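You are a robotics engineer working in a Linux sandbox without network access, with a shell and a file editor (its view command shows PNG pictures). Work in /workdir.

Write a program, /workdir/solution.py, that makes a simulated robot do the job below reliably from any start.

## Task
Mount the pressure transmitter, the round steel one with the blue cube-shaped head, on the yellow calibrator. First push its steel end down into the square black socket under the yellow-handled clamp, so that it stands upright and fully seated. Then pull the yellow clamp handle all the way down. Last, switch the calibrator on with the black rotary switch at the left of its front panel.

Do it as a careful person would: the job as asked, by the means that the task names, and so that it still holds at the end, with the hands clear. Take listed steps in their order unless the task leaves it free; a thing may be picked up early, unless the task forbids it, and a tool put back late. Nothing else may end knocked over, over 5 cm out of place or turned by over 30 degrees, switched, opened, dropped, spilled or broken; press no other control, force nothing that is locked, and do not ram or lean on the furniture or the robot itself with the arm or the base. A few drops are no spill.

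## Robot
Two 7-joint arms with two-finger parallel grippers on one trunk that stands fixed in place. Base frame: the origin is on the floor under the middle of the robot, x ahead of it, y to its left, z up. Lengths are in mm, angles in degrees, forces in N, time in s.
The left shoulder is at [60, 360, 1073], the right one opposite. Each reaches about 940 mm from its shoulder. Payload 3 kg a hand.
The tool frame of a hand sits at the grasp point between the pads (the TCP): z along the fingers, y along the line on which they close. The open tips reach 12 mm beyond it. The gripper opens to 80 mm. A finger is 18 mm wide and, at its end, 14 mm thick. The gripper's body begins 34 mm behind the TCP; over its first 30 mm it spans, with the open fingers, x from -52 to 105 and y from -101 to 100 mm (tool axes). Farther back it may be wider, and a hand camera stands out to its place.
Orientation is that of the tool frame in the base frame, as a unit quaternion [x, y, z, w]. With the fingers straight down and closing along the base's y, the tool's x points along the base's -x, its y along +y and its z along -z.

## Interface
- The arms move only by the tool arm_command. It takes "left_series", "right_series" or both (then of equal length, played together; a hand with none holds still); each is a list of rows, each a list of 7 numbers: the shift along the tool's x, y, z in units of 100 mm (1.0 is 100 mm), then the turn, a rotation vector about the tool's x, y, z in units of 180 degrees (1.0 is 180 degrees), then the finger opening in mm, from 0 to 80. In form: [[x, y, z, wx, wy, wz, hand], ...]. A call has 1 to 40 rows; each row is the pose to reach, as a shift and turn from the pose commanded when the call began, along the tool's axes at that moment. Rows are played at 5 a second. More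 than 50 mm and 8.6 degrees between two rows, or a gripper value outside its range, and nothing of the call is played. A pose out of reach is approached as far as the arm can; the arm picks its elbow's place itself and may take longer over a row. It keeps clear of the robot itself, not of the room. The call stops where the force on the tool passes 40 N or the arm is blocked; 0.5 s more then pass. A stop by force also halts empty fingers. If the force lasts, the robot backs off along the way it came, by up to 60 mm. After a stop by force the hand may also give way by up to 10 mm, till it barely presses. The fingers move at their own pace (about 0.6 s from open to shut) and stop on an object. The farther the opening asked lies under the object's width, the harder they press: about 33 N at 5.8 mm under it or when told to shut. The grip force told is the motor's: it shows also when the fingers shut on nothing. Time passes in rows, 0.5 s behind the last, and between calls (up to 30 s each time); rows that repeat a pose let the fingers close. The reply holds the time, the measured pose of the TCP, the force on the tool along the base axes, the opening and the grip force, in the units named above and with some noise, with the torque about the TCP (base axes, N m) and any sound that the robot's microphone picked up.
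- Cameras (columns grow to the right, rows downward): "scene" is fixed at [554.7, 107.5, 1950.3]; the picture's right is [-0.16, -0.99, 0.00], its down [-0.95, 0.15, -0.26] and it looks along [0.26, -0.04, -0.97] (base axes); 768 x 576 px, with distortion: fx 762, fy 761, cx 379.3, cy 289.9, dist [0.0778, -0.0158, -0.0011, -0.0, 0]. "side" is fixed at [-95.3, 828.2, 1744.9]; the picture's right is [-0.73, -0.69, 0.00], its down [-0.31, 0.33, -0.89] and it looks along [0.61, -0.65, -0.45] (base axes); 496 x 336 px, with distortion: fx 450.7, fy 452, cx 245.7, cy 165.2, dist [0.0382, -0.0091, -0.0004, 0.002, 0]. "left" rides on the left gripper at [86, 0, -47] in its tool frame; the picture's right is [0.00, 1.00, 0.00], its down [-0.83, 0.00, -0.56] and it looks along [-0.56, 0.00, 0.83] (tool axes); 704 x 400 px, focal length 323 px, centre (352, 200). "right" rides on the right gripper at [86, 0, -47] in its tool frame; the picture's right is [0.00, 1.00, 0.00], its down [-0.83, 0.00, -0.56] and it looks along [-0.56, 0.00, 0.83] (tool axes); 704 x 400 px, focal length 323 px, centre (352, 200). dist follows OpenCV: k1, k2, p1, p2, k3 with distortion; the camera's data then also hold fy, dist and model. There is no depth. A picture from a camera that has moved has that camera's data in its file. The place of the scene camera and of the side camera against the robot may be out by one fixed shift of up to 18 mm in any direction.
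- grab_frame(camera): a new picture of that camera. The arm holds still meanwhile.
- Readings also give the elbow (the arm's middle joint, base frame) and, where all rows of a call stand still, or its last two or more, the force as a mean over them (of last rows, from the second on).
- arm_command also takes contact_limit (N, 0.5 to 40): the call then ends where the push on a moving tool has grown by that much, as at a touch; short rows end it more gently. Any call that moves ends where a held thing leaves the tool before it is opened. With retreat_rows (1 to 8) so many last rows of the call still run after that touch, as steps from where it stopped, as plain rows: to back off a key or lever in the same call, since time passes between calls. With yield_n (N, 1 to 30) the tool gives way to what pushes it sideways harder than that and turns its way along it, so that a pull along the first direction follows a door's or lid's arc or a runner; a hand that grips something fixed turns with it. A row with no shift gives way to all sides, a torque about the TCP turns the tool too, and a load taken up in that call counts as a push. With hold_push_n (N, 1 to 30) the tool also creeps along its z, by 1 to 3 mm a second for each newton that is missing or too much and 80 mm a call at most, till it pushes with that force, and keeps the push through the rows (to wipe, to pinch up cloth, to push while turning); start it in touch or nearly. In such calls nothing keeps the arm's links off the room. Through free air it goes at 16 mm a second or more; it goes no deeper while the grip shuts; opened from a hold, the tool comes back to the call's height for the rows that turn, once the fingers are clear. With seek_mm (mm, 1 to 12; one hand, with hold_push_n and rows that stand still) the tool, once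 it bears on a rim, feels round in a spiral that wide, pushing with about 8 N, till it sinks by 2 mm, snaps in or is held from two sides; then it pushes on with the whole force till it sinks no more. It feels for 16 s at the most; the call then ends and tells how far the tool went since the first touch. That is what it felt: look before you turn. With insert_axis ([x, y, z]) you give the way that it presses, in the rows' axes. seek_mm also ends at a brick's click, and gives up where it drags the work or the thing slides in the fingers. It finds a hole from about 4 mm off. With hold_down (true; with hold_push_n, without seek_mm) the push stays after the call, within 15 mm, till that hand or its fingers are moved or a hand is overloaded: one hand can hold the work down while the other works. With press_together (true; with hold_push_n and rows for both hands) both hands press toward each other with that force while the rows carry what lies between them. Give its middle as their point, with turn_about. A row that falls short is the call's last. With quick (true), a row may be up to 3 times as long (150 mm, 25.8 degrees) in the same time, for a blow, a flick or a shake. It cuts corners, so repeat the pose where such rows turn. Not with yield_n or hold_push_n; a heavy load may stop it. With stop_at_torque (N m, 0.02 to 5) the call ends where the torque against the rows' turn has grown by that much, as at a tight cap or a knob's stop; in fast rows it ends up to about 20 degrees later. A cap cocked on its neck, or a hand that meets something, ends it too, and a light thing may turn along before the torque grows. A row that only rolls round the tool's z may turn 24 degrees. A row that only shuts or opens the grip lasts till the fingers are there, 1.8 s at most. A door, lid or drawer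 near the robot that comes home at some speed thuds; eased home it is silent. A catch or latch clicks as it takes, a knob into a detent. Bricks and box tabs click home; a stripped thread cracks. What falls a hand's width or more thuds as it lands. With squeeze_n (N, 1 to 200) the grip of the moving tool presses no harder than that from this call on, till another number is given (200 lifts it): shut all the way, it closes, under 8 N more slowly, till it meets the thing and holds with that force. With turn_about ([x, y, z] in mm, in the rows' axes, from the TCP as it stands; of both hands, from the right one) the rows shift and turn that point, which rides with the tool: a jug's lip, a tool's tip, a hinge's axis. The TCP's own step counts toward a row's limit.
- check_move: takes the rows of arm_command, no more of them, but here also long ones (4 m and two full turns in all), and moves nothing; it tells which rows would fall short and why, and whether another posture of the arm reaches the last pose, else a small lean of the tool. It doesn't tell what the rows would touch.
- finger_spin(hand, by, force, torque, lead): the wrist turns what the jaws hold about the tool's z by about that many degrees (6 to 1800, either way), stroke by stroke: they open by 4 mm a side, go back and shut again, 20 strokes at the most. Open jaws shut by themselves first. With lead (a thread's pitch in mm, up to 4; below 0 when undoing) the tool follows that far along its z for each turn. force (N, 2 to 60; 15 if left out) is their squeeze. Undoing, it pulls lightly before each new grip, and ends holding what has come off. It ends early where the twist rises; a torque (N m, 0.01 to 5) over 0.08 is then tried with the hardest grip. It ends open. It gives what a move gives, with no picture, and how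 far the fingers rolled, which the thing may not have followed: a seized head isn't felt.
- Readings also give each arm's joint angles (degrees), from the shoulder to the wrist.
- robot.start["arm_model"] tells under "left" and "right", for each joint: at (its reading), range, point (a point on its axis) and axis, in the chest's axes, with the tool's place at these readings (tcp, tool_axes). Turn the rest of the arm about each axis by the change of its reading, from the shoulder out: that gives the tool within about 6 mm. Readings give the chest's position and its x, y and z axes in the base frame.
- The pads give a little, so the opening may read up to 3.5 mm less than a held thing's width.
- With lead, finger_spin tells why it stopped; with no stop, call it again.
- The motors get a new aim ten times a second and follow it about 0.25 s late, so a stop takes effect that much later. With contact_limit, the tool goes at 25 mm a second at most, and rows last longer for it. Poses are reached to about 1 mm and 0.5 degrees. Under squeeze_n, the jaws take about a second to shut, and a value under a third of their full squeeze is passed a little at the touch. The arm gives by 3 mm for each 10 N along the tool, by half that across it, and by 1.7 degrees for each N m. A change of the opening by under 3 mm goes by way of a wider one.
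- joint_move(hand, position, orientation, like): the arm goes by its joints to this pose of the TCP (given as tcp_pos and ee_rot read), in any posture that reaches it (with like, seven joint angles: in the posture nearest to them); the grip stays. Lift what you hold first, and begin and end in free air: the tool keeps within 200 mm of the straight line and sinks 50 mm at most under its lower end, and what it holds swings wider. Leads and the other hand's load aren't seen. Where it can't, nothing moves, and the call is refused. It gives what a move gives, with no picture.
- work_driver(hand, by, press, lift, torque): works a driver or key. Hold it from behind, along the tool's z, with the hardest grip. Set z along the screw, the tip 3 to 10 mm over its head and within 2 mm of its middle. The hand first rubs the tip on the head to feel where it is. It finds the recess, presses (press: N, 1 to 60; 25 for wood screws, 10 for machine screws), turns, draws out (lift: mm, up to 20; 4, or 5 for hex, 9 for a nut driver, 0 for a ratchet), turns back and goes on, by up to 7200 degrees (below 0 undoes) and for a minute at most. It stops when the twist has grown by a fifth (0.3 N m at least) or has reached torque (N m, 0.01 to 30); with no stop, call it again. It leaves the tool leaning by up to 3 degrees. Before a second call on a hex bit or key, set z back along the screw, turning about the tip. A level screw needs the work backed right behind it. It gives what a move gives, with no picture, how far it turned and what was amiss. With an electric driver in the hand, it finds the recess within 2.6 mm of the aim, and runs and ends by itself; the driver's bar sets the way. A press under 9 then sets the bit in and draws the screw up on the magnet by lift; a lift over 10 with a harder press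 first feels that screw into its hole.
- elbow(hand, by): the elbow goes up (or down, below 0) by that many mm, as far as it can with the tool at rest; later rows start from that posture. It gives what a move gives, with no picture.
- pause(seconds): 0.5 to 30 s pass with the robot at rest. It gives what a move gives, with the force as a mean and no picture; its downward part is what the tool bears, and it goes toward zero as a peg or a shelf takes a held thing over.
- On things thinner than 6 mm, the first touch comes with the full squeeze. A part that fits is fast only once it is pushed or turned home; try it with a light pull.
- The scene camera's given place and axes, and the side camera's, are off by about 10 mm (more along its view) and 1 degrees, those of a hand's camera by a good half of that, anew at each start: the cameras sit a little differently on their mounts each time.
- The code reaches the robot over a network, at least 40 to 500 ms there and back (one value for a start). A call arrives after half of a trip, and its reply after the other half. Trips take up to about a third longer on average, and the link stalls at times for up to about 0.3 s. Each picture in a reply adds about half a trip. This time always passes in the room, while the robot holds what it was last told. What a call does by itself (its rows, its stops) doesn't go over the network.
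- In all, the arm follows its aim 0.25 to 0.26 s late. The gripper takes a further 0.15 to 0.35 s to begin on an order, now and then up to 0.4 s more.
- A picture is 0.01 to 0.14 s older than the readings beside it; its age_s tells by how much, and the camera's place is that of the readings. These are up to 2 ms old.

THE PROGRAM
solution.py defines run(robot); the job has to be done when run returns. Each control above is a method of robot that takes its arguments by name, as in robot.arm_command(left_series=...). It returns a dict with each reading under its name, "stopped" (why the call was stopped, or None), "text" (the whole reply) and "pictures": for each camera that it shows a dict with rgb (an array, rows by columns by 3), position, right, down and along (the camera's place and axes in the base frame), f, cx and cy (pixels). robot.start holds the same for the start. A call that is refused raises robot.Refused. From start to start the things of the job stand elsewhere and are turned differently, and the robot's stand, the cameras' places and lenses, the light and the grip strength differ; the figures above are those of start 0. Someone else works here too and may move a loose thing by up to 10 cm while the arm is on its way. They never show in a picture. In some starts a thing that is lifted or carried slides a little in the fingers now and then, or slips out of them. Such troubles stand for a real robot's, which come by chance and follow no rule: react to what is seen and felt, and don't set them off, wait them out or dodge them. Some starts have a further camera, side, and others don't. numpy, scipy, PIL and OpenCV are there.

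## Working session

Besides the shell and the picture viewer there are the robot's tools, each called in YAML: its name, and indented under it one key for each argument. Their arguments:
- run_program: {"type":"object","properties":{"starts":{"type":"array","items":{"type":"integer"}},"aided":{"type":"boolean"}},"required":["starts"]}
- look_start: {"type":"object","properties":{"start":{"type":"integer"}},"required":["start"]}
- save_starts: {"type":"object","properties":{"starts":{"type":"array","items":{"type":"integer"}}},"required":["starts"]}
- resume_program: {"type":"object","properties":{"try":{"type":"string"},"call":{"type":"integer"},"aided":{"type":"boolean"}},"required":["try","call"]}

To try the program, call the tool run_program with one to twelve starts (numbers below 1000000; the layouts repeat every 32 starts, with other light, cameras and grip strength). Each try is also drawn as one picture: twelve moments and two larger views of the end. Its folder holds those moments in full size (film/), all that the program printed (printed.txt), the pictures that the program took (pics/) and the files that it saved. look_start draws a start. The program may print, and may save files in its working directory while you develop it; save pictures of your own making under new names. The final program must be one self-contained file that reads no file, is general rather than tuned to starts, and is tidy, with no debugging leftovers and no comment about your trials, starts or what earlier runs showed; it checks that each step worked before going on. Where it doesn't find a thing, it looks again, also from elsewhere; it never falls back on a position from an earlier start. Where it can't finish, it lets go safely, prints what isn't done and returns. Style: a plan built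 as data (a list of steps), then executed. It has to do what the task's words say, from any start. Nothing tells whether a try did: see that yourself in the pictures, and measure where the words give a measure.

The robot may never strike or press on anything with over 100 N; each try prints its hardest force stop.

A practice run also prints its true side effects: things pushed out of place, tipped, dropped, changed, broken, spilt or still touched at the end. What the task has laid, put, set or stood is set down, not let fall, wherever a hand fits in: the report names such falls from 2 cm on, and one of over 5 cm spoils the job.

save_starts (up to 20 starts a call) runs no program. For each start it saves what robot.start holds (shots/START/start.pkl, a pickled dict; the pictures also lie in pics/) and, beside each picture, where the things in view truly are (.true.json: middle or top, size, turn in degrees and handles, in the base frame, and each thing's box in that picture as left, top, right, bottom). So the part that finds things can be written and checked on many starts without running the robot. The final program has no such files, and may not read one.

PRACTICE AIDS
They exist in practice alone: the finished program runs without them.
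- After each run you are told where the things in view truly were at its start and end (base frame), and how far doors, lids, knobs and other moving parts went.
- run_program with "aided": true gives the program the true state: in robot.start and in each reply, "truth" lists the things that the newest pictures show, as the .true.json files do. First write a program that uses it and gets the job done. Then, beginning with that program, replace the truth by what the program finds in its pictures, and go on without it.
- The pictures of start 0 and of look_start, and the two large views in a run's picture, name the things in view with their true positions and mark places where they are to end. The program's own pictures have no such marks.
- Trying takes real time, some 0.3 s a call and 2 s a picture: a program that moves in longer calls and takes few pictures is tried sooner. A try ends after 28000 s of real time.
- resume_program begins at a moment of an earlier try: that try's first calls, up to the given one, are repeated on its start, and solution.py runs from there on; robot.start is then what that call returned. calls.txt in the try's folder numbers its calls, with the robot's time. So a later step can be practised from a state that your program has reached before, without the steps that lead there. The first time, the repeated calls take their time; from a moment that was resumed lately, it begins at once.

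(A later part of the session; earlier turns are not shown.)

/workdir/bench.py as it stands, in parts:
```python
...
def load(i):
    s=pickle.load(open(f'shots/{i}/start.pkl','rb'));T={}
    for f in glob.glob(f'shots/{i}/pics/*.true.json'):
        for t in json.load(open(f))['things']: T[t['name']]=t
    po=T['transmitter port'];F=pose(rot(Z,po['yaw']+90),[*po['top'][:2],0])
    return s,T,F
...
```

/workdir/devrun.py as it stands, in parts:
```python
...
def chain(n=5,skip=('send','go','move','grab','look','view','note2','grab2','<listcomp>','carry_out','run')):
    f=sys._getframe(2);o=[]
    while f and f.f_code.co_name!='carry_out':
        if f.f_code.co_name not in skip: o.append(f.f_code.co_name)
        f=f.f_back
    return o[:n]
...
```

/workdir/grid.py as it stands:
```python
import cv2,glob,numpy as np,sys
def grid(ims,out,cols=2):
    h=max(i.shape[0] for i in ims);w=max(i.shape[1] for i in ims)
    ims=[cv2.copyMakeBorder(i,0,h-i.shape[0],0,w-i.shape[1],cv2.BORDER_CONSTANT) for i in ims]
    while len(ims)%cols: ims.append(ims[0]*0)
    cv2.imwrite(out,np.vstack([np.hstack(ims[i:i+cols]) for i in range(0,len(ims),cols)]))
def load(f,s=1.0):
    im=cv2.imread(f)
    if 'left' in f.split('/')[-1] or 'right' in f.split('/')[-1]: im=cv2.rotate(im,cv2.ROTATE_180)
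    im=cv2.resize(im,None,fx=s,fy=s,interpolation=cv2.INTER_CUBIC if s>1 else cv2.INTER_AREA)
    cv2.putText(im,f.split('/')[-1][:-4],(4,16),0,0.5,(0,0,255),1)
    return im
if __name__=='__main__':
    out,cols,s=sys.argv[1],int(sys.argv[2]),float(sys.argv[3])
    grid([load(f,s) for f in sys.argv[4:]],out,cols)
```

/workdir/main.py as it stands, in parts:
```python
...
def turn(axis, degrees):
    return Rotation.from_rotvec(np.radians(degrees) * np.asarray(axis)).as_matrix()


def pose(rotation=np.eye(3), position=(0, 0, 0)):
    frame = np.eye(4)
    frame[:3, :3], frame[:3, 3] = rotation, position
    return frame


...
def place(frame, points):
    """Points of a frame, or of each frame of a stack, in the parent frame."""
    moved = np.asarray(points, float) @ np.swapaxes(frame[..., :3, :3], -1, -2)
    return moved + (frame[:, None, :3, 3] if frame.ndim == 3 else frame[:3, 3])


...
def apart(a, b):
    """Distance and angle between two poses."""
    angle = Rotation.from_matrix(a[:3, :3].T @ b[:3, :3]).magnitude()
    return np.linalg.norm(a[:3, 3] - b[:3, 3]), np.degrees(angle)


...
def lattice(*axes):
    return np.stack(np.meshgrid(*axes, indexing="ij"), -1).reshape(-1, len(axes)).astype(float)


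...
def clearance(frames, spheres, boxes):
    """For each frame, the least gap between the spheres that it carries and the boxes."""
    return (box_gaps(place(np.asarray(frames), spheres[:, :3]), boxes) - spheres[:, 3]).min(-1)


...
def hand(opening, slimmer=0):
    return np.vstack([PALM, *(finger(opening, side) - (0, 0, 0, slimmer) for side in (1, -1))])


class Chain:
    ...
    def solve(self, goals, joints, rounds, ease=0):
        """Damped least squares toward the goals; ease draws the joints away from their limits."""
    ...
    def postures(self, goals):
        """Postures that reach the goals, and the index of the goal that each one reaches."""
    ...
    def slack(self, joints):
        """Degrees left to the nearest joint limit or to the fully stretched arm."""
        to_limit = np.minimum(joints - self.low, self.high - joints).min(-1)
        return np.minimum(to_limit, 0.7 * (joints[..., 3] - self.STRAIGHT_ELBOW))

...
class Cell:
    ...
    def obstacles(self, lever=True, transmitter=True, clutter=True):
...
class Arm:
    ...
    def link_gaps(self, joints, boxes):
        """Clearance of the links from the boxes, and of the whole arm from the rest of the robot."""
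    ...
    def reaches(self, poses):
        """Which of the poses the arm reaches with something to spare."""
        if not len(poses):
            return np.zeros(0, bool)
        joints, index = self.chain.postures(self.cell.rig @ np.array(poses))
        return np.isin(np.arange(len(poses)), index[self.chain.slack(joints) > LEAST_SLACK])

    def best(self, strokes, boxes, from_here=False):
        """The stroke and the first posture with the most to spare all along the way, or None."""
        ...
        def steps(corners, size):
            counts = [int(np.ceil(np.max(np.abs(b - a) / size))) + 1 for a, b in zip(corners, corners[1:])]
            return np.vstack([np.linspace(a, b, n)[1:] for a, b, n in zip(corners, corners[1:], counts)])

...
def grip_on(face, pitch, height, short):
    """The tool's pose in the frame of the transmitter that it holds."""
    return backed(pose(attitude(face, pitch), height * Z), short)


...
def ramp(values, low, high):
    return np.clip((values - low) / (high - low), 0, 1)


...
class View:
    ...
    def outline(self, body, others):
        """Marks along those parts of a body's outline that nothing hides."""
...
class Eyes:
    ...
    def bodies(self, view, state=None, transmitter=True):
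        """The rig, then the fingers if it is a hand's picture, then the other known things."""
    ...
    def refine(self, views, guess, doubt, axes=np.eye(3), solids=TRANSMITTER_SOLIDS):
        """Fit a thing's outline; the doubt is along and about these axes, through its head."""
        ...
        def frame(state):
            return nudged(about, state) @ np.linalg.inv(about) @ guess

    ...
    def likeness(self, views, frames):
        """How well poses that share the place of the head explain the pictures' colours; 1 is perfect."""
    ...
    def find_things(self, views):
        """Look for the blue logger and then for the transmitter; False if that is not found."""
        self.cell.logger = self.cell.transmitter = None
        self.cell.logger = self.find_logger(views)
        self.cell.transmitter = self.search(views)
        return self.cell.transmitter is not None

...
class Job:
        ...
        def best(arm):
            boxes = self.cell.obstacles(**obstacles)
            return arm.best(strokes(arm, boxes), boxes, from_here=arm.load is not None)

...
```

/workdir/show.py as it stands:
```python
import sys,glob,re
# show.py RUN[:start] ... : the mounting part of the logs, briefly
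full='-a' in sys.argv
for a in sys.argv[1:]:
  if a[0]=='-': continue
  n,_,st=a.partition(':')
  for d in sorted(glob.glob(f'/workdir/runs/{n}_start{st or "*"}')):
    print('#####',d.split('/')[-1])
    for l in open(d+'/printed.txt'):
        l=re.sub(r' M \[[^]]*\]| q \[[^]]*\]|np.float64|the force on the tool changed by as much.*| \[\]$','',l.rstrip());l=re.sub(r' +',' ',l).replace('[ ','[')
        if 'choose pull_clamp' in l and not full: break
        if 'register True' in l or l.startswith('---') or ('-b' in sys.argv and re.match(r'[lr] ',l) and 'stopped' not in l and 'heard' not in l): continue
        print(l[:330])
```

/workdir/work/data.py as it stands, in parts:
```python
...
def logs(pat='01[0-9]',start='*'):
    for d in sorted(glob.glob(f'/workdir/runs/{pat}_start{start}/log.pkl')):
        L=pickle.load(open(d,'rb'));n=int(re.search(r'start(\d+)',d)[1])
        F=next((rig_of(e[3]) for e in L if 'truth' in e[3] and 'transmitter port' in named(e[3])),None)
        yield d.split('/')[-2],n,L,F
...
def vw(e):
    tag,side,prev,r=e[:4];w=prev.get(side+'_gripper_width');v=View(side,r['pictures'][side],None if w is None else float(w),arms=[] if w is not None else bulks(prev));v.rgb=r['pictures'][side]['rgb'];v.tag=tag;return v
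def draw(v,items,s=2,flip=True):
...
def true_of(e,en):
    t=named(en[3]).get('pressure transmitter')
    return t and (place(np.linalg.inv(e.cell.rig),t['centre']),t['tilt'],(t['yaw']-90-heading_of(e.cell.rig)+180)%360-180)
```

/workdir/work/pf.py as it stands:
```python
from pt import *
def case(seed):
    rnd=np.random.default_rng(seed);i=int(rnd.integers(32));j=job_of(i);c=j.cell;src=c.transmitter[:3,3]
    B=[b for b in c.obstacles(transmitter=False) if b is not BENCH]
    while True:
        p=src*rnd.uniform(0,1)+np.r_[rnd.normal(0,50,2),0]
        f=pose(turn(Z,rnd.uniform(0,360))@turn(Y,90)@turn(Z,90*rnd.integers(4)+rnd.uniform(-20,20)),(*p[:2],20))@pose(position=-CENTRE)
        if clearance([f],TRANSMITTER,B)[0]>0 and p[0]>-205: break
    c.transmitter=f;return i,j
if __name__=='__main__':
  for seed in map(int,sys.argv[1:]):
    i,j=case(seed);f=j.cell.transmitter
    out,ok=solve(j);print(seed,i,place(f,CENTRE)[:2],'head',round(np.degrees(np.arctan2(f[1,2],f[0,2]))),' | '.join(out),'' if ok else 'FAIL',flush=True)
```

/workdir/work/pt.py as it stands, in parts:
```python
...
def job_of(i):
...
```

```bash
cd /workdir && python show.py 017:116 -b | cut -c1-220 | head -70; python show.py 017:118 -b | cut -c1-220| head -40
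```

```text
##### 017_start116
 [5] search [11.8 152.6 0. ] tilt 0.0 yaw -123 | true centre [10.4 152.6 49.8] tilt 0 yaw -124 ERR [1.4 0. -1.8]
 [7] search [11.3 152.5 0.7] tilt 0.1 yaw -123 | true centre [10.8 153.3 49.4] tilt 0 yaw -124 ERR [0.4 -0.9 -0.7]
 [7] clutter [[-161, 202, -121, 298, 60], [-161, 338, -121, 458, 60], [-137, -358, -105, -302, 98], [151, -430, 199, -406, 100], [-153, 226, -137, 258, 70], [-153, 370, -137, 410, 70], [-145, 338, -129, 362, 80], [-137, 
 choose plan_transfer ('right', (29.7), 15.8, 7.9)
 [8] follow [12.3 154. 0.5] tilt 0.1 yaw -122 | true centre [10.9 153.1 49.5] tilt 0 yaw -124 ERR [1.4 0.9 -1. ]
 [9] follow [11.7 153.3 0.9] tilt 0.1 yaw -122 | true centre [10.9 153.2 49.5] tilt 0 yaw -124 ERR [0.9 0.1 -0.5]
 [10] held [9.4 150.1 47.2] tilt 1.1 yaw -143 | true centre [9.9 152.2 95.5] tilt 1 yaw -139 ERR [0.2 -1.7 -0.2]
r send2<deliver t 55.1 p [-74.9 152.2 132.6] F [-0.2 -0.1 -0.4] w 0.0 31.0 ['stopped in row 5 (right hand): the held thing left the tool; the commanded pose is now the measured one']
seat the transmitter in the socket: the transmitter has slipped out of the fingers
 [14] search [-68.3 148.8 0.2] tilt 0.0 yaw -139 | true centre [-69.4 149.3 49.6] tilt 0 yaw -139 ERR [1.1 -0.5 -1.5]
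 [16] search [-68.6 148.7 0.5] tilt 0.0 yaw -139 | true centre [-69.2 149.4 49.5] tilt 0 yaw -139 ERR [0.5 -0.7 -1. ]
 [16] clutter [[-161, 202, -121, 298, 60], [-161, 338, -113, 458, 60], [-137, -358, -105, -294, 100], [159, -430, 199, -406, 100], [-161, 202, -137, 266, 90], [-161, 338, -129, 410, 80], [-137, -334, -113, -294, 100], [1
 choose plan_transfer ('right', (31.4), 14.3, 5.5)
 [17] follow [-68.4 149.8 0.5] tilt 0.1 yaw -140 | true centre [-69.1 149.3 49.5] tilt 0 yaw -139 ERR [0.8 0.5 -1.1]
 [18] follow [-68.6 149.2 1.1] tilt 0.0 yaw -140 | true centre [-69.2 149.4 49.6] tilt 0 yaw -139 ERR [0.6 -0.2 -0.5]
 [19] held [-70.9 144.8 47.3] tilt 0.5 yaw -123 | true centre [-70.2 145.3 95.6] tilt 0 yaw -124 ERR [-0.7 -0. -0.3]
INJECTED DROP at [-11.6 18.9 48.3]
seat the transmitter in the socket: the transmitter has slipped out of the fingers
 choose plan_transfer ('right', (36.7), 17.0, 3.7)
 [21] follow NONE | true centre [10.6 -70.2 35.6] tilt 115 yaw -3
seat the transmitter in the socket: the transmitter is no longer as it was
 [24] search [13.5 -28.2 54. ] tilt 113.6 yaw 177 | true centre [10.5 -70.2 35.7] tilt 115 yaw -3 ERR [-0.2 -1.9 -1. ]
 [26] search [12.3 -28.1 55.6] tilt 115.5 yaw 178 | true centre [11. -69.1 35.8] tilt 115 yaw -3 ERR [-0.6 -2.3 -0.9]
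 [26] clutter [[-161, 202, -121, 298, 60], [-161, 338, -113, 458, 60], [-137, -334, -113, -302, 100], [111, -430, 127, -406, 100], [135, -430, 199, -406, 100], [-161, 226, -137, 266, 80], [-161, 338, -137, 410, 80], [-13
 choose plan_transfer None
 choose plan_transfer ('right', (1.3), 13.0, 34.3)
 [27] register False right rig err [-0.1 -1.9 -1.8] 0.05
 [27] follow [12.1 -27.4 55.9] tilt 116.8 yaw 177 | true centre [11. -69.1 35.8] tilt 115 yaw -3 ERR [-0.7 -1.1 -1.5]
 [28] follow [12.7 -28.4 55.7] tilt 116.5 yaw 177 | true centre [11.4 -69.7 35.2] tilt 115 yaw -3 ERR [-0.6 -1.7 -0.9]
 [29] held [11.9 -29.1 103.2] tilt 116.7 yaw 178 | true centre [10.4 -70.9 84.2] tilt 115 yaw -3 ERR [-0.2 -1. -2.6]
 [30] held [-126.6 88.6 68.1] tilt 94.1 yaw 150 | true centre [-149.8 50.2 69.1] tilt 90 yaw 43 ERR [-0.7 -3.1 -4.4]
 [31] held [-126. 90.4 68.2] tilt 87.7 yaw 150 | true centre [-148.8 51.1 73.1] tilt 86 yaw 131 ERR [-1.4 -2.1 -3. ]
r send2<lower t 195.6 p [-147.5 52.1 27.8] F [-0.3 0.4 -1.7] w 39.4 40.9 ["stopped in row 7 (right hand): 
 [32] register False right rig err [-0.2 -1.1 -1.1] 0.02
 [32] held [-125.7 90.5 21. ] tilt 89.5 yaw 150 | true centre [-148.8 51.1 24.1] tilt 86 yaw 131 ERR [-1. -2.1 -2.7]
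 [33] follow [-130.3 94.8 18. ] tilt 89.8 yaw 150 | true centre [-153.8 55.9 20.2] tilt 90 yaw -120 ERR [-0.7 -2.6 -2. ]
 choose plan_transfer ('right', (15.1), 13.1, 21.3)
 [34] follow NONE | true centre [-153.7 56. 20.4] tilt 90 yaw -120
seat the transmitter in the socket: the transmitter is no longer as it was
 [37] search [-130.5 95.7 19.9] tilt 89.9 yaw 150 | true centre [-154. 56. 20.6] tilt 90 yaw -120 ERR [-0.4 -2. -0.5]
 [39] search [-130.6 95.7 19.5] tilt 89.2 yaw 150 | true centre [-154.4 56.3 20.5] tilt 90 yaw -120 ERR [-0.3 -2. -0.3]
 [39] clutter [[-161, 202, -121, 298, 60], [-161, 338, -113, 458, 60], [-137, -382, -81, -302, 82], [159, -430, 199, -406, 100], [-161, 202, -137, 258, 90], [-161, 338, -137, 410, 86], [-137, -366, -97, -302, 100], [159,
 choose plan_transfer ('right', (16.8), 15.5, 21.3)
 [40] follow NONE | true centre [-154.2 56.1 20.6] tilt 90 yaw -120
seat the transmitter in the socket: the transmitter is no longer as it was
 [43] search [-130.4 95.9 20.1] tilt 90.3 yaw 150 | true centre [-154.4 56. 20.9] tilt 90 yaw -120 ERR [-0. -1.8 -1.1]
 [45] search [-130.8 95.6 19.7] tilt 89.0 yaw 150 | true centre [-154.5 56.1 20.8] tilt 90 yaw -120 ERR [-0.4 -2.1 -0.2]
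 [45] clutter [[-161, 202, -121, 298, 60], [-161, 338, -113, 458, 60], [-137, -390, -81, -294, 68], [159, -430, 199, -406, 100], [-161, 202, -137, 258, 90], [-161, 338, -137, 410, 80], [-137, -366, -97, -294, 100], [159,
 choose plan_transfer ('right', (18.1), 15.9, 20.3)
 [46] follow NONE | true centre [-154.3 56. 20.8] tilt 90 yaw -120
seat the transmitter in the socket: the transmitter is no longer as it was
 [49] search [-130.6 95.9 20.3] tilt 90.5 yaw 150 | true centre [-154.5 56. 21. ] tilt 90 yaw -120 ERR [-0. -1.7 -1. ]
 [51] search [-130.8 95.7 20.1] tilt 89.6 yaw 150 | true centre [-154.6 56.1 20.8] tilt 90 yaw -120 ERR [-0.3 -2. -0.4]
 [51] clutter [[-161, 202, -121, 298, 60], [-161, 338, -113, 458, 60], [-137, -382, -81, -302, 72], [159, -430, 199, -406, 100], [-161, 202, -137, 258, 92], [-161, 338, -129, 410, 80], [-137, -366, -97, -302, 100], [159,
 choose plan_transfer ('right', (16.6), 15.3, 21.3)
 [52] follow NONE | true centre [-154.3 55.9 20.9] tilt 90 yaw -120
seat the transmitter in the socket: the transmitter is no longer as it was
 [55] search [-130.4 95.9 19.7] tilt 90.0 yaw 150 | true centre [-154.6 55.7 21.1] tilt 90 yaw -120 ERR [0.2 -1.4 -1.4]
 [57] search [-130.6 95.7 19.5] tilt 89.1 yaw 150 | true centre [-154.6 56. 20.9] tilt 90 yaw -120 ERR [-0.2 -1.8 -0.6]
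 [57] clutter [[-161, 202, -121, 298, 60], [-161, 338, -113, 458, 60], [-137, -382, -81, -294, 75], [159, -430, 199, -406, 100], [-161, 202, -137, 258, 90], [-161, 338, -137, 410, 80], [-137, -366, -97, -294, 100], [159,
 choose plan_transfer ('right', (17.9), 15.7, 20.3)
 [58] follow NONE | true centre [-154.2 56. 21. ] tilt 90 yaw -120
seat the transmitter in the socket: the transmitter is no longer as it was
 [61] search [-130.4 96. 20.4] tilt 90.5 yaw 150 | true centre [-154.4 55.9 21.3] tilt 90 yaw -120 ERR [-0. -1.5 -1.3]
 [63] search [-130.7 96. 19.8] tilt 90.1 yaw 150 | true centre [-154.6 56.2 20.9] tilt 90 yaw -120 ERR [-0.1 -1.8 -1.2]
 [63] clutter [[-161, 202, -121, 298, 60], [-161, 338, -113, 458, 60], [-137, -390, -81, -294, 82], [151, -430, 199, -406, 100], [-161, 202, -137, 250, 96], [-161, 338, -129, 410, 80], [-137, -382, -89, -294, 100], [151,
 choose plan_transfer ('right', (15.7), 14.4, 21.3)
 [64] follow NONE | true centre [-154.4 56.1 21. ] tilt 90 yaw -120
seat the transmitter in the socket: the transmitter is no longer as it was
##### 017_start118
 [5] search [-67.1 334.2 0.1] tilt 0.0 yaw -114 | true centre [-68.4 332.4 49.9] tilt 0 yaw -114 ERR [1.3 1.9 -1.7]
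 [7] search [-68. 333. 1.3] tilt 0.0 yaw -113 | true centre [-68.2 332.7 49. ] tilt 0 yaw -114 ERR [0.1 0.3 0.3]
 [7] clutter [[-169, 186, -121, 290, 60], [-161, 346, -113, 442, 60], [-137, -254, -97, -182, 72], [-161, 210, -137, 274, 90], [-161, 346, -129, 434, 100], [-137, -238, -105, -182, 100]]
 choose plan_transfer ('left', (30.9), 14.3, 5.9)
 [8] register False left rig err [-0.1 -1. -0.9] 0.06
 [8] follow [-67.8 334.5 1.2] tilt 0.0 yaw -114 | true centre [-68.2 332.7 48.9] tilt 0 yaw -114 ERR [0.4 1.8 0.3]
 [9] register False left rig err [-0. -1. -0.9] 0.06
 [9] follow [-67.6 334.7 0.6] tilt 0.0 yaw -115 | true centre [-68.2 332.7 48.9] tilt 0 yaw -114 ERR [0.6 2. -0.3]
 [10] register False left rig err [-0. -1. -0.9] 0.07
 [10] held [-69.9 327.8 49.6] tilt 1.0 yaw -97 | true centre [-69.6 328.5 95.9] tilt 1 yaw -98 ERR [-0. 0.1 1.7]
INJECTED DROP at [-8.5 24.3 47.5]
seat the transmitter in the socket: the transmitter has slipped out of the fingers
 choose plan_transfer ('left', (36.4), 17.0, 3.5)
 [12] register False left rig err [0.1 -0.3 -0.2] 0.12
 [12] follow NONE | true centre [1.8 -71.1 34.2] tilt 115 yaw 14
seat the transmitter in the socket: the transmitter is no longer as it was
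 [15] search NONE | true centre [1.9 -71.1 34.7] tilt 115 yaw 14
 [18] search [-8.3 -28.9 51.9] tilt 112.2 yaw -171 | true centre [1.7 -71.1 35. ] tilt 115 yaw 14 ERR [-0.3 -1.2 -1.2]
 [20] search [-8.6 -29.1 54. ] tilt 114.4 yaw -167 | true centre [2. -70.8 34.7] tilt 115 yaw 14 ERR [-0.6 -0.9 -0.5]
 [20] clutter [[-169, 186, -121, 298, 60], [-137, -222, -113, -182, 90], [111, -430, 199, -406, 100], [-161, 194, -129, 282, 100], [-137, -222, -113, -182, 94], [111, -430, 199, -406, 100]]
 choose plan_transfer None
 choose plan_transfer None
seat the transmitter in the socket: no hand has a way with the transmitter
 [23] search NONE | true centre [2. -70.8 35. ] tilt 115 yaw 14
 [26] search [-8.2 -29.1 52.8] tilt 112.7 yaw -170 | true centre [2. -71.1 35.3] tilt 115 yaw 14 ERR [-0.8 -1.3 -1. ]
 [28] search [-8.6 -29.2 53.8] tilt 114.2 yaw -167 | true centre [2.2 -71. 34.9] tilt 115 yaw 14 ERR [-0.8 -0.8 -0.7]
 [28] clutter [[-169, 186, -121, 290, 60], [-137, -230, -113, -182, 85], [111, -430, 199, -406, 100], [-161, 194, -129, 282, 100], [-137, -230, -113, -182, 92], [111, -430, 199, -406, 100]]
 choose plan_transfer None
 choose plan_transfer None
seat the transmitter in the socket: no hand has a way with the transmitter
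 [31] search [-7.7 -29. 52.4] tilt 110.8 yaw -169 | true centre [2. -71. 35.1] tilt 115 yaw 14 ERR [-1.2 -2. 0.3]
 [33] search [-8.9 -29.3 53.5] tilt 113.6 yaw -172 | true centre [2.3 -70.8 34.8] tilt 115 yaw 14 ERR [-0.7 -1.2 -0.5]
 [33] clutter [[-169, 186, -121, 306, 60], [-161, 346, -113, 410, 75], [-137, -206, -113, -182, 90], [127, -430, 199, -406, 100], [-161, 194, -137, 274, 90], [-161, 346, -121, 410, 100], [-137, -206, -113, -182, 96], [12
 choose plan_transfer None
 choose plan_transfer None
seat the transmitter in the socket: no hand has a way with the transmitter
 [36] search NONE | true centre [2.2 -70.9 35.1] tilt 115 yaw 14
 [39] search [-8. -29. 52.5] tilt 112.6 yaw -169 | true centre [2. -70.8 35.3] tilt 115 yaw 14 ERR [-0.7 -1.5 -1.3]
 [41] search [-8.5 -29.2 54.1] tilt 114.2 yaw -167 | true centre [2.4 -70.9 35.2] tilt 115 yaw 14 ERR [-1. -0.9 -0.8]
```

```bash
cd /workdir && cat > work/pg.py <<'EOF'
from pf import *
def logged(run,st,K):
    name,n,L,F=next(logs(run,st));V=[]
    for k,en,v,e in steps(L[:K+1]): V.append(v)
    e.find_things(V[-5:]);j=job_of(n%32);j.cell.transmitter=e.cell.transmitter;j.cell.rig=e.cell.rig
    return j
import os
if not os.path.exists('work/cases.pkl'):
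    C={}
    for key in(('017','104',17),('017','113',17),('017','118',20),('017','116',26),('016','104',11)):
        j=logged(*key);C[f'{key[0]}:{key[1]}']=(int(key[1])%32,j.cell.transmitter)
    for s in(0,1,9,25,18): i,j=case(s);C[f'seed{s}']=(i,j.cell.transmitter)
    pickle.dump(C,open('work/cases.pkl','wb'))
C=pickle.load(open('work/cases.pkl','rb'))
def made(key):
    i,f=C[key];j=job_of(i);j.cell.transmitter=f;return j
if __name__=='__main__':
  G=np.r_[lattice((0,),range(0,360,15),[p for p in range(-150,151,15) if abs(p)>=45],(10,30,48),(4,10)),lattice((0,-15,15,-30,30),FACES,range(-120,121,15),(78,84,90),(0,6,12))]
  for key in C:
    j=made(key);c=j.cell;f=c.transmitter;B=c.obstacles(transmitter=False)
    print('##',key,C[key][0],place(f,CENTRE),'axis',(f[:3,2]*100).round(),'x',(f[:3,0]*100).round())
    tools=np.array([f@pose(turn(Z,t))@grip_on(*g) for t,*g in G])
    for op in(60,50):
        H=hand(op,slimmer=3)
        gap=np.min([clearance(tools@pose(position=-d*Z),H,B) for d in(0,25,50,75)],0);ok=gap>1
        for a in c.arms:
            r=ok.copy();r[ok]=a.reaches(tools[ok]);idx=np.where(r)[0];idx=idx[np.argsort(-gap[idx])]
            print('  op',op,a.side,'free',ok.sum(),(gap>6).sum(),'reach',r.sum(),(r&(gap>6)).sum(),[(G[k].astype(int).tolist(),round(float(gap[k]))) for k in idx[:3]])
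EOF
OMP_NUM_THREADS=1 python work/pg.py
```

```text
## 017:104 8 [ -0. -16.  51.] axis [ 31. -95.  -0.] x [-89. -29.  36.]
  op 60 left free 149 63 reach 86 40 [([0, 120, 120, 10, 10], 16), ([0, 300, -120, 10, 10], 16), ([0, 105, 120, 10, 10], 16)]
  op 60 right free 149 63 reach 149 63 [([0, 120, 120, 10, 10], 16), ([0, 300, -120, 10, 10], 16), ([0, 105, 120, 10, 10], 16)]
  op 50 left free 146 60 reach 83 37 [([0, 105, 120, 10, 10], 15), ([0, 120, 120, 10, 10], 14), ([0, 300, -120, 10, 10], 14)]
  op 50 right free 146 60 reach 146 60 [([0, 105, 120, 10, 10], 15), ([-30, 0, -60, 90, 12], 15), ([-30, 180, 60, 90, 12], 15)]
## 017:113 17 [16. -1. 60.] axis [77.  2. 64.] x [-49.  68.  55.]
  op 60 left free 235 82 reach 92 32 [([0, 210, 90, 48, 10], 19), ([0, 30, -120, 48, 10], 16), ([0, 210, 105, 48, 10], 15)]
  op 60 right free 235 82 reach 0 0 []
  op 50 left free 188 74 reach 81 30 [([0, 210, 90, 48, 10], 19), ([0, 30, -120, 48, 10], 16), ([0, 210, 105, 48, 10], 15)]
  op 50 right free 188 74 reach 0 0 []
## 017:118 22 [  1. -72.  34.] axis [ 21. -89. -41.] x [-98. -22.  -2.]
  op 60 left free 194 136 reach 124 85 [([0, 105, 90, 48, 10], 22), ([0, 285, -90, 48, 10], 22), ([0, 285, -105, 48, 10], 19)]
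  op 60 right free 194 136 reach 8 0 [([0, 135, 120, 48, 10], 4), ([0, 315, -120, 48, 10], 4), ([0, 315, -105, 30, 10], 3)]
  op 50 left free 216 151 reach 142 97 [([0, 105, 90, 48, 10], 23), ([0, 285, -90, 48, 10], 23), ([0, 285, -105, 48, 10], 19)]
  op 50 right free 216 151 reach 20 4 [([0, 135, 105, 30, 10], 7), ([0, 315, -105, 30, 10], 7), ([0, 315, -120, 30, 10], 7)]
## 017:116 20 [ 10. -71.  35.] axis [ -4. -90. -43.] x [-100.    4.   -0.]
  op 60 left free 204 121 reach 0 0 []
  op 60 right free 204 121 reach 204 121 [([0, 90, 90, 78, 12], 22), ([0, 105, 75, 48, 10], 22), ([0, 285, -90, 48, 10], 20)]
  op 50 left free 220 144 reach 0 0 []
  op 50 right free 220 144 reach 220 144 [([0, 105, 75, 48, 10], 23), ([0, 90, 90, 78, 12], 22), ([0, 285, -90, 48, 10], 21)]
## 016:104 8 [-21. -68.  34.] axis [-36. -83. -43.] x [-90.  42.  -7.]
  op 60 left free 334 173 reach 30 6 [([0, 105, 120, 48, 10], 10), ([0, 105, 105, 10, 10], 10), ([0, 105, 105, 30, 10], 7)]
  op 60 right free 334 173 reach 334 173 [([0, 255, -90, 48, 10], 25), ([0, 75, 90, 48, 10], 25), ([0, 255, -90, 30, 10], 24)]
  op 50 left free 359 189 reach 39 6 [([0, 105, 120, 48, 10], 12), ([0, 105, 105, 10, 10], 10), ([0, 105, 120, 30, 4], 7)]
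  op 50 right free 359 189 reach 359 189 [([0, 75, 90, 48, 10], 26), ([0, 255, -90, 48, 10], 26), ([0, 255, -90, 30, 10], 22)]
## seed0 27 [  61. -140.   20.] axis [ 92. -40.   0.] x [ 37.  86. -34.]
  op 60 left free 28 6 reach 0 0 []
  op 60 right free 28 6 reach 28 6 [([0, 120, -120, 10, 10], 10), ([0, 300, 120, 10, 10], 10), ([0, 300, 105, 10, 10], 9)]
  op 50 left free 28 6 reach 0 0 []
  op 50 right free 28 6 reach 28 6 [([0, 120, -120, 10, 10], 11), ([0, 300, 120, 10, 10], 11), ([0, 120, -135, 10, 10], 10)]
## seed1 15 [-53.  68.  20.] axis [99. 17.  0.] x [ 17. -98.  -3.]
  op 60 left free 217 81 reach 217 81 [([0, 90, 90, 10, 10], 20), ([0, 270, -90, 10, 10], 20), ([0, 270, -105, 10, 10], 18)]
  op 60 right free 217 81 reach 85 41 [([0, 90, 105, 10, 10], 18), ([0, 270, -105, 10, 10], 18), ([0, 270, -120, 10, 10], 16)]
  op 50 left free 271 121 reach 271 121 [([0, 270, -90, 10, 10], 20), ([0, 90, 90, 10, 10], 20), ([0, 270, -105, 10, 10], 18)]
  op 50 right free 271 121 reach 109 49 [([0, 90, 105, 10, 10], 18), ([0, 270, -105, 10, 10], 18), ([0, 270, -120, 10, 10], 17)]
## seed9 13 [  75. -152.   20.] axis [-92.  38.   0.] x [-11. -28.  95.]
  op 60 left free 70 32 reach 0 0 []
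  op 60 right free 70 32 reach 70 32 [([15, 180, 45, 90, 12], 11), ([15, 0, -60, 90, 12], 11), ([15, 180, 60, 90, 12], 11)]
  op 50 left free 70 32 reach 0 0 []
  op 50 right free 70 32 reach 70 32 [([15, 180, 45, 90, 12], 11), ([15, 0, -60, 90, 12], 11), ([15, 180, 60, 90, 12], 11)]
## seed25 16 [ -27. -114.   20.] axis [100.   1.   0.] x [  0. -21. -98.]
  op 60 left free 205 149 reach 0 0 []
  op 60 right free 205 149 reach 0 0 []
  op 50 left free 217 153 reach 0 0 []
  op 50 right free 217 153 reach 0 0 []
## seed18 28 [-59. -76.  20.] axis [ 98. -19.   0.] x [19. 98.  4.]
  op 60 left free 226 121 reach 224 119 [([0, 90, -90, 10, 10], 19), ([0, 270, 90, 10, 10], 19), ([0, 90, -105, 10, 10], 17)]
  op 60 right free 226 121 reach 0 0 []
  op 50 left free 274 139 reach 272 137 [([0, 90, -90, 10, 10], 19), ([0, 270, 90, 10, 10], 19), ([0, 90, -105, 30, 10], 18)]
  op 50 right free 274 139 reach 0 0 []
```

```bash
cd /workdir && cat > work/ph.py <<'EOF'
from pg import *
ts=main.transfer_strokes
def ts2(arm,starts,goals,boxes):
    o=ts(arm,starts,goals,boxes);g=[s for s in o if s.gap>=6]
    b=arm.best(o,boxes)
    print('    ',arm.side,'starts',len(starts),'goals',len(goals),'strokes',len(o),'gap ok',len(g),'maxgap',max([round(float(s.gap)) for s in o]+[-99]),'rot',[round(apart(s.poses[0],s.poses[-1])[1]) for s in g[:12]],'best',b and round(b.score))
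    return o
main.transfer_strokes=ts2
for key in sys.argv[1:]:
    j=made(key);print(key);print(solve(j,1))
EOF
OMP_NUM_THREADS=1 python work/ph.py 017:104 017:113 017:118 016:104 seed1 seed9
```

```text
017:104
     right starts 0 goals 24 strokes 0 gap ok 0 maxgap -99 rot [] best None
     left starts 0 goals 24 strokes 0 gap ok 0 maxgap -99 rot [] best None
     right starts 0 goals 24 strokes 0 gap ok 0 maxgap -99 rot [] best None
     right starts 0 goals 120 strokes 0 gap ok 0 maxgap -99 rot [] best None
     right starts 0 goals 60 strokes 0 gap ok 0 maxgap -99 rot [] best None
     left starts 0 goals 24 strokes 0 gap ok 0 maxgap -99 rot [] best None
     left starts 0 goals 120 strokes 0 gap ok 0 maxgap -99 rot [] best None
     left starts 0 goals 60 strokes 0 gap ok 0 maxgap -99 rot [] best None
(['NO WAY 3s'], False)
017:113
     left starts 1 goals 24 strokes 0 gap ok 0 maxgap -99 rot [] best None
     right starts 0 goals 24 strokes 0 gap ok 0 maxgap -99 rot [] best None
     left starts 1 goals 24 strokes 0 gap ok 0 maxgap -99 rot [] best None
     left starts 3 goals 120 strokes 0 gap ok 0 maxgap -99 rot [] best None
     left starts 3 goals 60 strokes 48 gap ok 0 maxgap 3 rot [] best None
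     right starts 0 goals 24 strokes 0 gap ok 0 maxgap -99 rot [] best None
     right starts 0 goals 120 strokes 0 gap ok 0 maxgap -99 rot [] best None
     right starts 0 goals 60 strokes 0 gap ok 0 maxgap -99 rot [] best None
(['NO WAY 4s'], False)
017:118
     left starts 2 goals 24 strokes 0 gap ok 0 maxgap -99 rot [] best None
     right starts 0 goals 24 strokes 0 gap ok 0 maxgap -99 rot [] best None
     left starts 2 goals 24 strokes 0 gap ok 0 maxgap -99 rot [] best None
     left starts 10 goals 120 strokes 0 gap ok 0 maxgap -99 rot [] best None
     left starts 10 goals 60 strokes 70 gap ok 70 maxgap 12 rot [84, 103, 103, 103, 103, 103, 75, 75, 75, 75, 75, 35] best None
     right starts 0 goals 24 strokes 0 gap ok 0 maxgap -99 rot [] best None
     right starts 0 goals 120 strokes 0 gap ok 0 maxgap -99 rot [] best None
     right starts 0 goals 60 strokes 0 gap ok 0 maxgap -99 rot [] best None
(['NO WAY 5s'], False)
016:104
     right starts 23 goals 24 strokes 70 gap ok 70 maxgap 13 rot [144, 137, 151, 131, 158, 126, 144, 122, 144, 166, 118, 137] best 12
     left starts 0 goals 24 strokes 0 gap ok 0 maxgap -99 rot [] best None
(['r sc 12 gap 7 cost 18 grip p62 h84 -> SEAT 2s'], True)
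seed1
     left starts 1 goals 24 strokes 7 gap ok 0 maxgap -3 rot [] best None
     right starts 0 goals 24 strokes 0 gap ok 0 maxgap -99 rot [] best None
     left starts 1 goals 24 strokes 7 gap ok 0 maxgap -3 rot [] best None
     left starts 1 goals 120 strokes 54 gap ok 0 maxgap 0 rot [] best None
     left starts 1 goals 55 strokes 54 gap ok 0 maxgap 0 rot [] best None
     right starts 0 goals 24 strokes 0 gap ok 0 maxgap -99 rot [] best None
     right starts 0 goals 120 strokes 0 gap ok 0 maxgap -99 rot [] best None
     right starts 0 goals 55 strokes 0 gap ok 0 maxgap -99 rot [] best None
(['NO WAY 7s'], False)
seed9
     right starts 18 goals 24 strokes 70 gap ok 0 maxgap 3 rot [] best None
     left starts 0 goals 24 strokes 0 gap ok 0 maxgap -99 rot [] best None
     right starts 18 goals 24 strokes 70 gap ok 0 maxgap 3 rot [] best None
     right starts 18 goals 120 strokes 70 gap ok 0 maxgap 4 rot [] best None
     right starts 18 goals 60 strokes 70 gap ok 0 maxgap 5 rot [] best None
     left starts 0 goals 24 strokes 0 gap ok 0 maxgap -99 rot [] best None
     left starts 0 goals 120 strokes 0 gap ok 0 maxgap -99 rot [] best None
     left starts 0 goals 60 strokes 0 gap ok 0 maxgap -99 rot [] best None
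(['NO WAY 17s'], False)
```

```bash
cd /workdir && cat > work/pi.py <<'EOF'
from pg import *
import collections
def why(arm,strokes,boxes):
    R=collections.Counter()
    for s in strokes:
        if s.gap<6: continue
        P=arm.cell.rig@s.poses;J,_=arm.chain.postures(P[:1]);bestk=(-1,'noIK')
        for q in J:
            q=q[None]
            for k in range(len(P)):
                q,re=arm.chain.solve(P[k:k+1],q,4);sl=arm.chain.slack(q)[0];ro=arm.link_gaps(q,boxes)[0]
                lim=np.minimum(q-arm.chain.low,arm.chain.high-q)[0]
                w='reach' if not re[0] else (f'slack j{lim.argmin()}' if lim.min()<=6 else 'elbow') if sl<=6 else 'room' if ro<=6 else None
                if w: break
            else: k=99;w='ok'
            bestk=max(bestk,(k,w))
        R[(bestk[0] if bestk[0]<5 else 'later',bestk[1])]+=1
    return dict(R)
ts=main.transfer_strokes
def ts2(arm,starts,goals,boxes):
    o=ts(arm,starts,goals,boxes)
    if o: print('    ',arm.side,'starts',len(starts),'goals',len(goals),'strokes',len(o),why(arm,o,boxes))
    return o
main.transfer_strokes=ts2
for key in sys.argv[1:]:
    j=made(key);print(key,[place(np.linalg.inv(j.cell.rig),a.chain.shoulder) for a in j.cell.arms]);print(solve(j,1))
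EOF
OMP_NUM_THREADS=1 python work/pi.py 017:118 seed18
```

```text
017:118 [array([-403.,  532.,  223.]), array([-912.,   23.,  223.])]
     left starts 10 goals 60 strokes 70 {(1, 'room'): 70}
(['NO WAY 5s'], False)
seed18 [array([-340.,  310.,  223.]), array([-1060.,   310.,   223.])]
     left starts 9 goals 24 strokes 34 {(2, 'room'): 17}
     left starts 9 goals 24 strokes 34 {(2, 'room'): 17}
     left starts 11 goals 120 strokes 70 {(1, 'room'): 25, (2, 'room'): 36}
     left starts 11 goals 60 strokes 70 {('later', 'slack j3'): 16, ('later', 'ok'): 14, ('later', 'reach'): 6, ('later', 'slack j6'): 10, (2, 'room'): 13, (1, 'room'): 11}
(['l sc -15 gap 6 cost 36 grip p110 h43 -> [-150.    0.   20.] t90 11s'], False)
```

```bash
cd /workdir && cat > work/f1.py <<'EOF'
from data import *
name,n,L,F=next(logs(sys.argv[1],sys.argv[2]));K0,K=int(sys.argv[3]),int(sys.argv[4]);V=[]
for k,en,v,e in steps(L[:K+1]):
    V.append(v)
    if k==K0: e.find_things(V[-5:]);g=e.cell.transmitter
print(g,true_of(e,en))
f,share=e.refine([v],g,FALLEN_DOUBT,g[:3,:3]);print(share,apart(f,g),e.likeness([v],f@QUARTERS),e.likeness([v],g@QUARTERS))
ims=[]
for x in(g,f):
    bs=e.bodies(v,transmitter=False);ims.append(draw(v,[v.outline(Body(bs[0].frame@x,TRANSMITTER_SOLIDS),bs)],1.4))
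m=cv2.resize(np.uint8(np.dstack([v.masks[BLUE],v.bench*.4,v.masks[BLACK]*.6])*255),ims[0].shape[1::-1]);ims.append(cv2.rotate(m,cv2.ROTATE_180))
grid(ims,'/workdir/work/a.png',2)
EOF
OMP_NUM_THREADS=1 python work/f1.py 017 116 39 40
```

```text
[[  -0.8    0.2   -0.5 -130.7]
 [   0.5   -0.1   -0.9   95.8]
 [  -0.3   -1.     0.    19.5]
 [   0.     0.     0.     1. ]] (array([-154.3,   56.1,   20.8]), 90, np.float64(-120.0123285025241))
0.7393939393939394 (np.float64(1.3082450305660618), np.float64(1.3013315690766831)) [ 0.1  0.1  0.1 -0.1] [ 0.  -0.   0.  -0.2]
```

View /workdir/work/a.png

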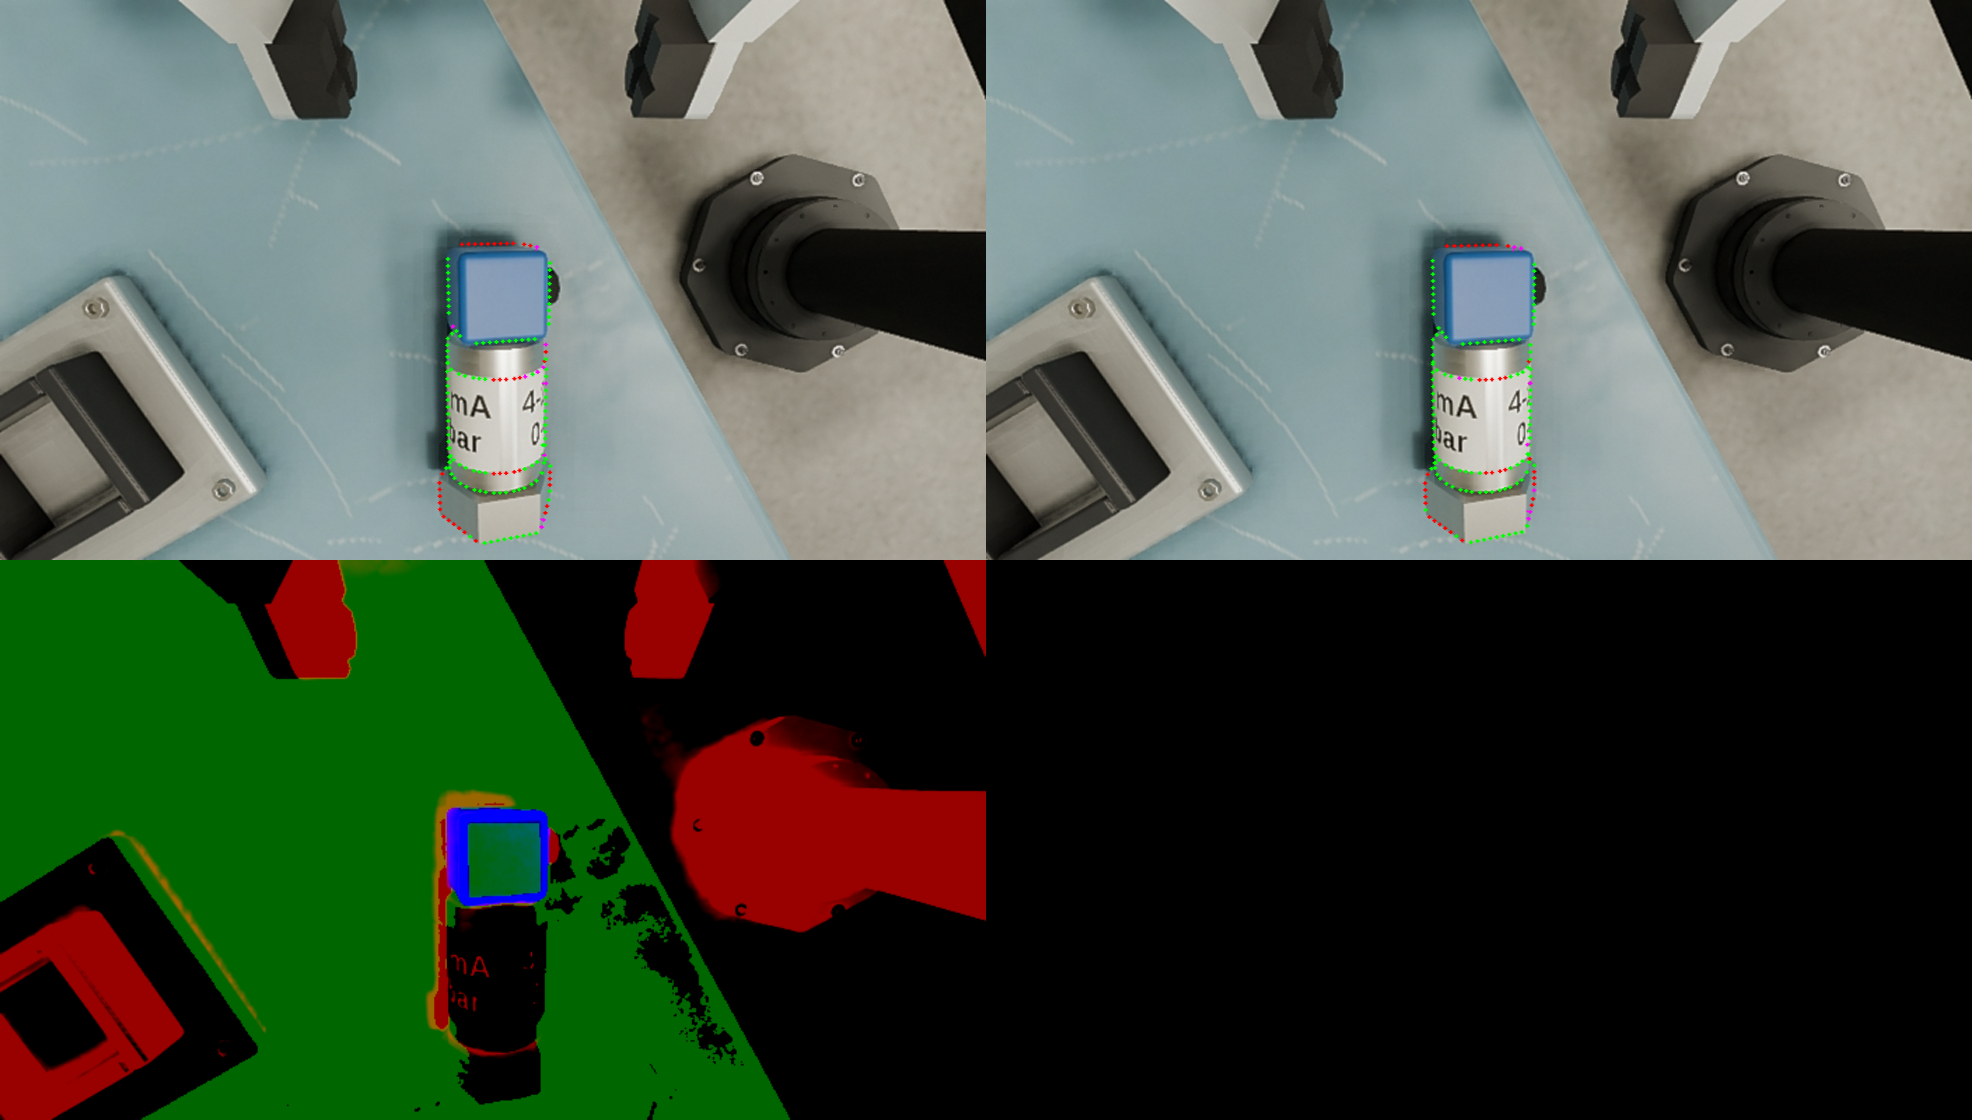

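```bash
cd /workdir && cat > work/f2.py <<'EOF'
from data import *
np.set_printoptions(precision=3)
name,n,L,F=next(logs('017','116'));en=L[40];rgb=np.float32(en[3]['pictures'][en[1]]['rgb'])[::-1,::-1];rgb=cv2.GaussianBlur(rgb/np.percentile(rgb,70),(0,0),.6)
r,g,b=cv2.split(rgb);co=(b-r)/(b+r+.1);bl=(b-g)/(b+g+.2);li=(r+g+b)/3
pale=(co>.05)&(co<.24)&(g>1.09*r)&(li>.65);print(np.median(co[pale]),np.median(bl[pale]))
for x,y in((360,210),(345,200),(380,230),(420,200),(200,150),(600,60),(355,300),(355,375),(50,330)): print((x,y),rgb[y,x],co[y,x].round(3),bl[y,x].round(3))
# how much of all pictures would become blue with a looser test
import collections
tot=[]
for name,n,L,F in logs('01[5-7]'):
    for en in L[:12:2]:
        v=vw(en);rgb=np.float32(v.rgb);rgb=cv2.GaussianBlur(rgb/np.percentile(rgb,70),(0,0),.6);r,g,b=cv2.split(rgb);co=(b-r)/(b+r+.1);bl=(b-g)/(b+g+.2);li=(r+g+b)/3
        pale=(co>.05)&(co<.24)&(g>1.09*r)&(li>.65);u=[np.median(i[pale]) for i in(co,bl)] if pale.mean()>.04 else(.12,.03)
        co=co-u[0];bl=bl-u[1];old=ramp(bl,.04,.08)*ramp(co,.04,.1)>.5;new=ramp(bl,.04,.08)*ramp(co,0,.05)>.5
        tot.append(((new&~old).sum(),old.sum(),name,en[1]))
tot.sort(reverse=True);print(tot[:12],np.median([t[0] for t in tot]))
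EOF
OMP_NUM_THREADS=1 python work/f2.py
```

```text
0.08156374 0.0034541558
(360, 210) [0.86  0.99  1.148] 0.136 0.067
(345, 200) [0.862 0.986 1.142] 0.133 0.067
(380, 230) [0.848 0.981 1.142] 0.141 0.07
(420, 200) [0.949 1.037 1.029] 0.038 -0.003
(200, 150) [0.871 0.997 0.996] 0.063 -0.0
(600, 60) [1.116 1.08  1.003] -0.051 -0.034
(355, 300) [1.301 1.286 1.241] -0.023 -0.017
(355, 375) [1.165 1.137 1.072] -0.04 -0.027
(50, 330) [0.899 0.877 0.797] -0.057 -0.043
[(np.int64(244), np.int64(4465), '017_start118', 'left'), (np.int64(242), np.int64(17360), '016_start102', 'left'), (np.int64(232), np.int64(6873), '015_start114', 'left'), (np.int64(178), np.int64(14270), '016_start111', 'left'), (np.int64(178), np.int64(13425), '017_start111', 'left'), (np.int64(169), np.int64(10388), '017_start118', 'left'), (np.int64(156), np.int64(14153), '015_start114', 'left'), (np.int64(151), np.int64(7890), '016_start102', 'left'), (np.int64(151), np.int64(5686), '015_start113', 'left'), (np.int64(147), np.int64(13016), '015_start113', 'left'), (np.int64(141), np.int64(6799), '016_start114', 'left'), (np.int64(140), np.int64(13420), '016_start107', 'right')] 11.0
```

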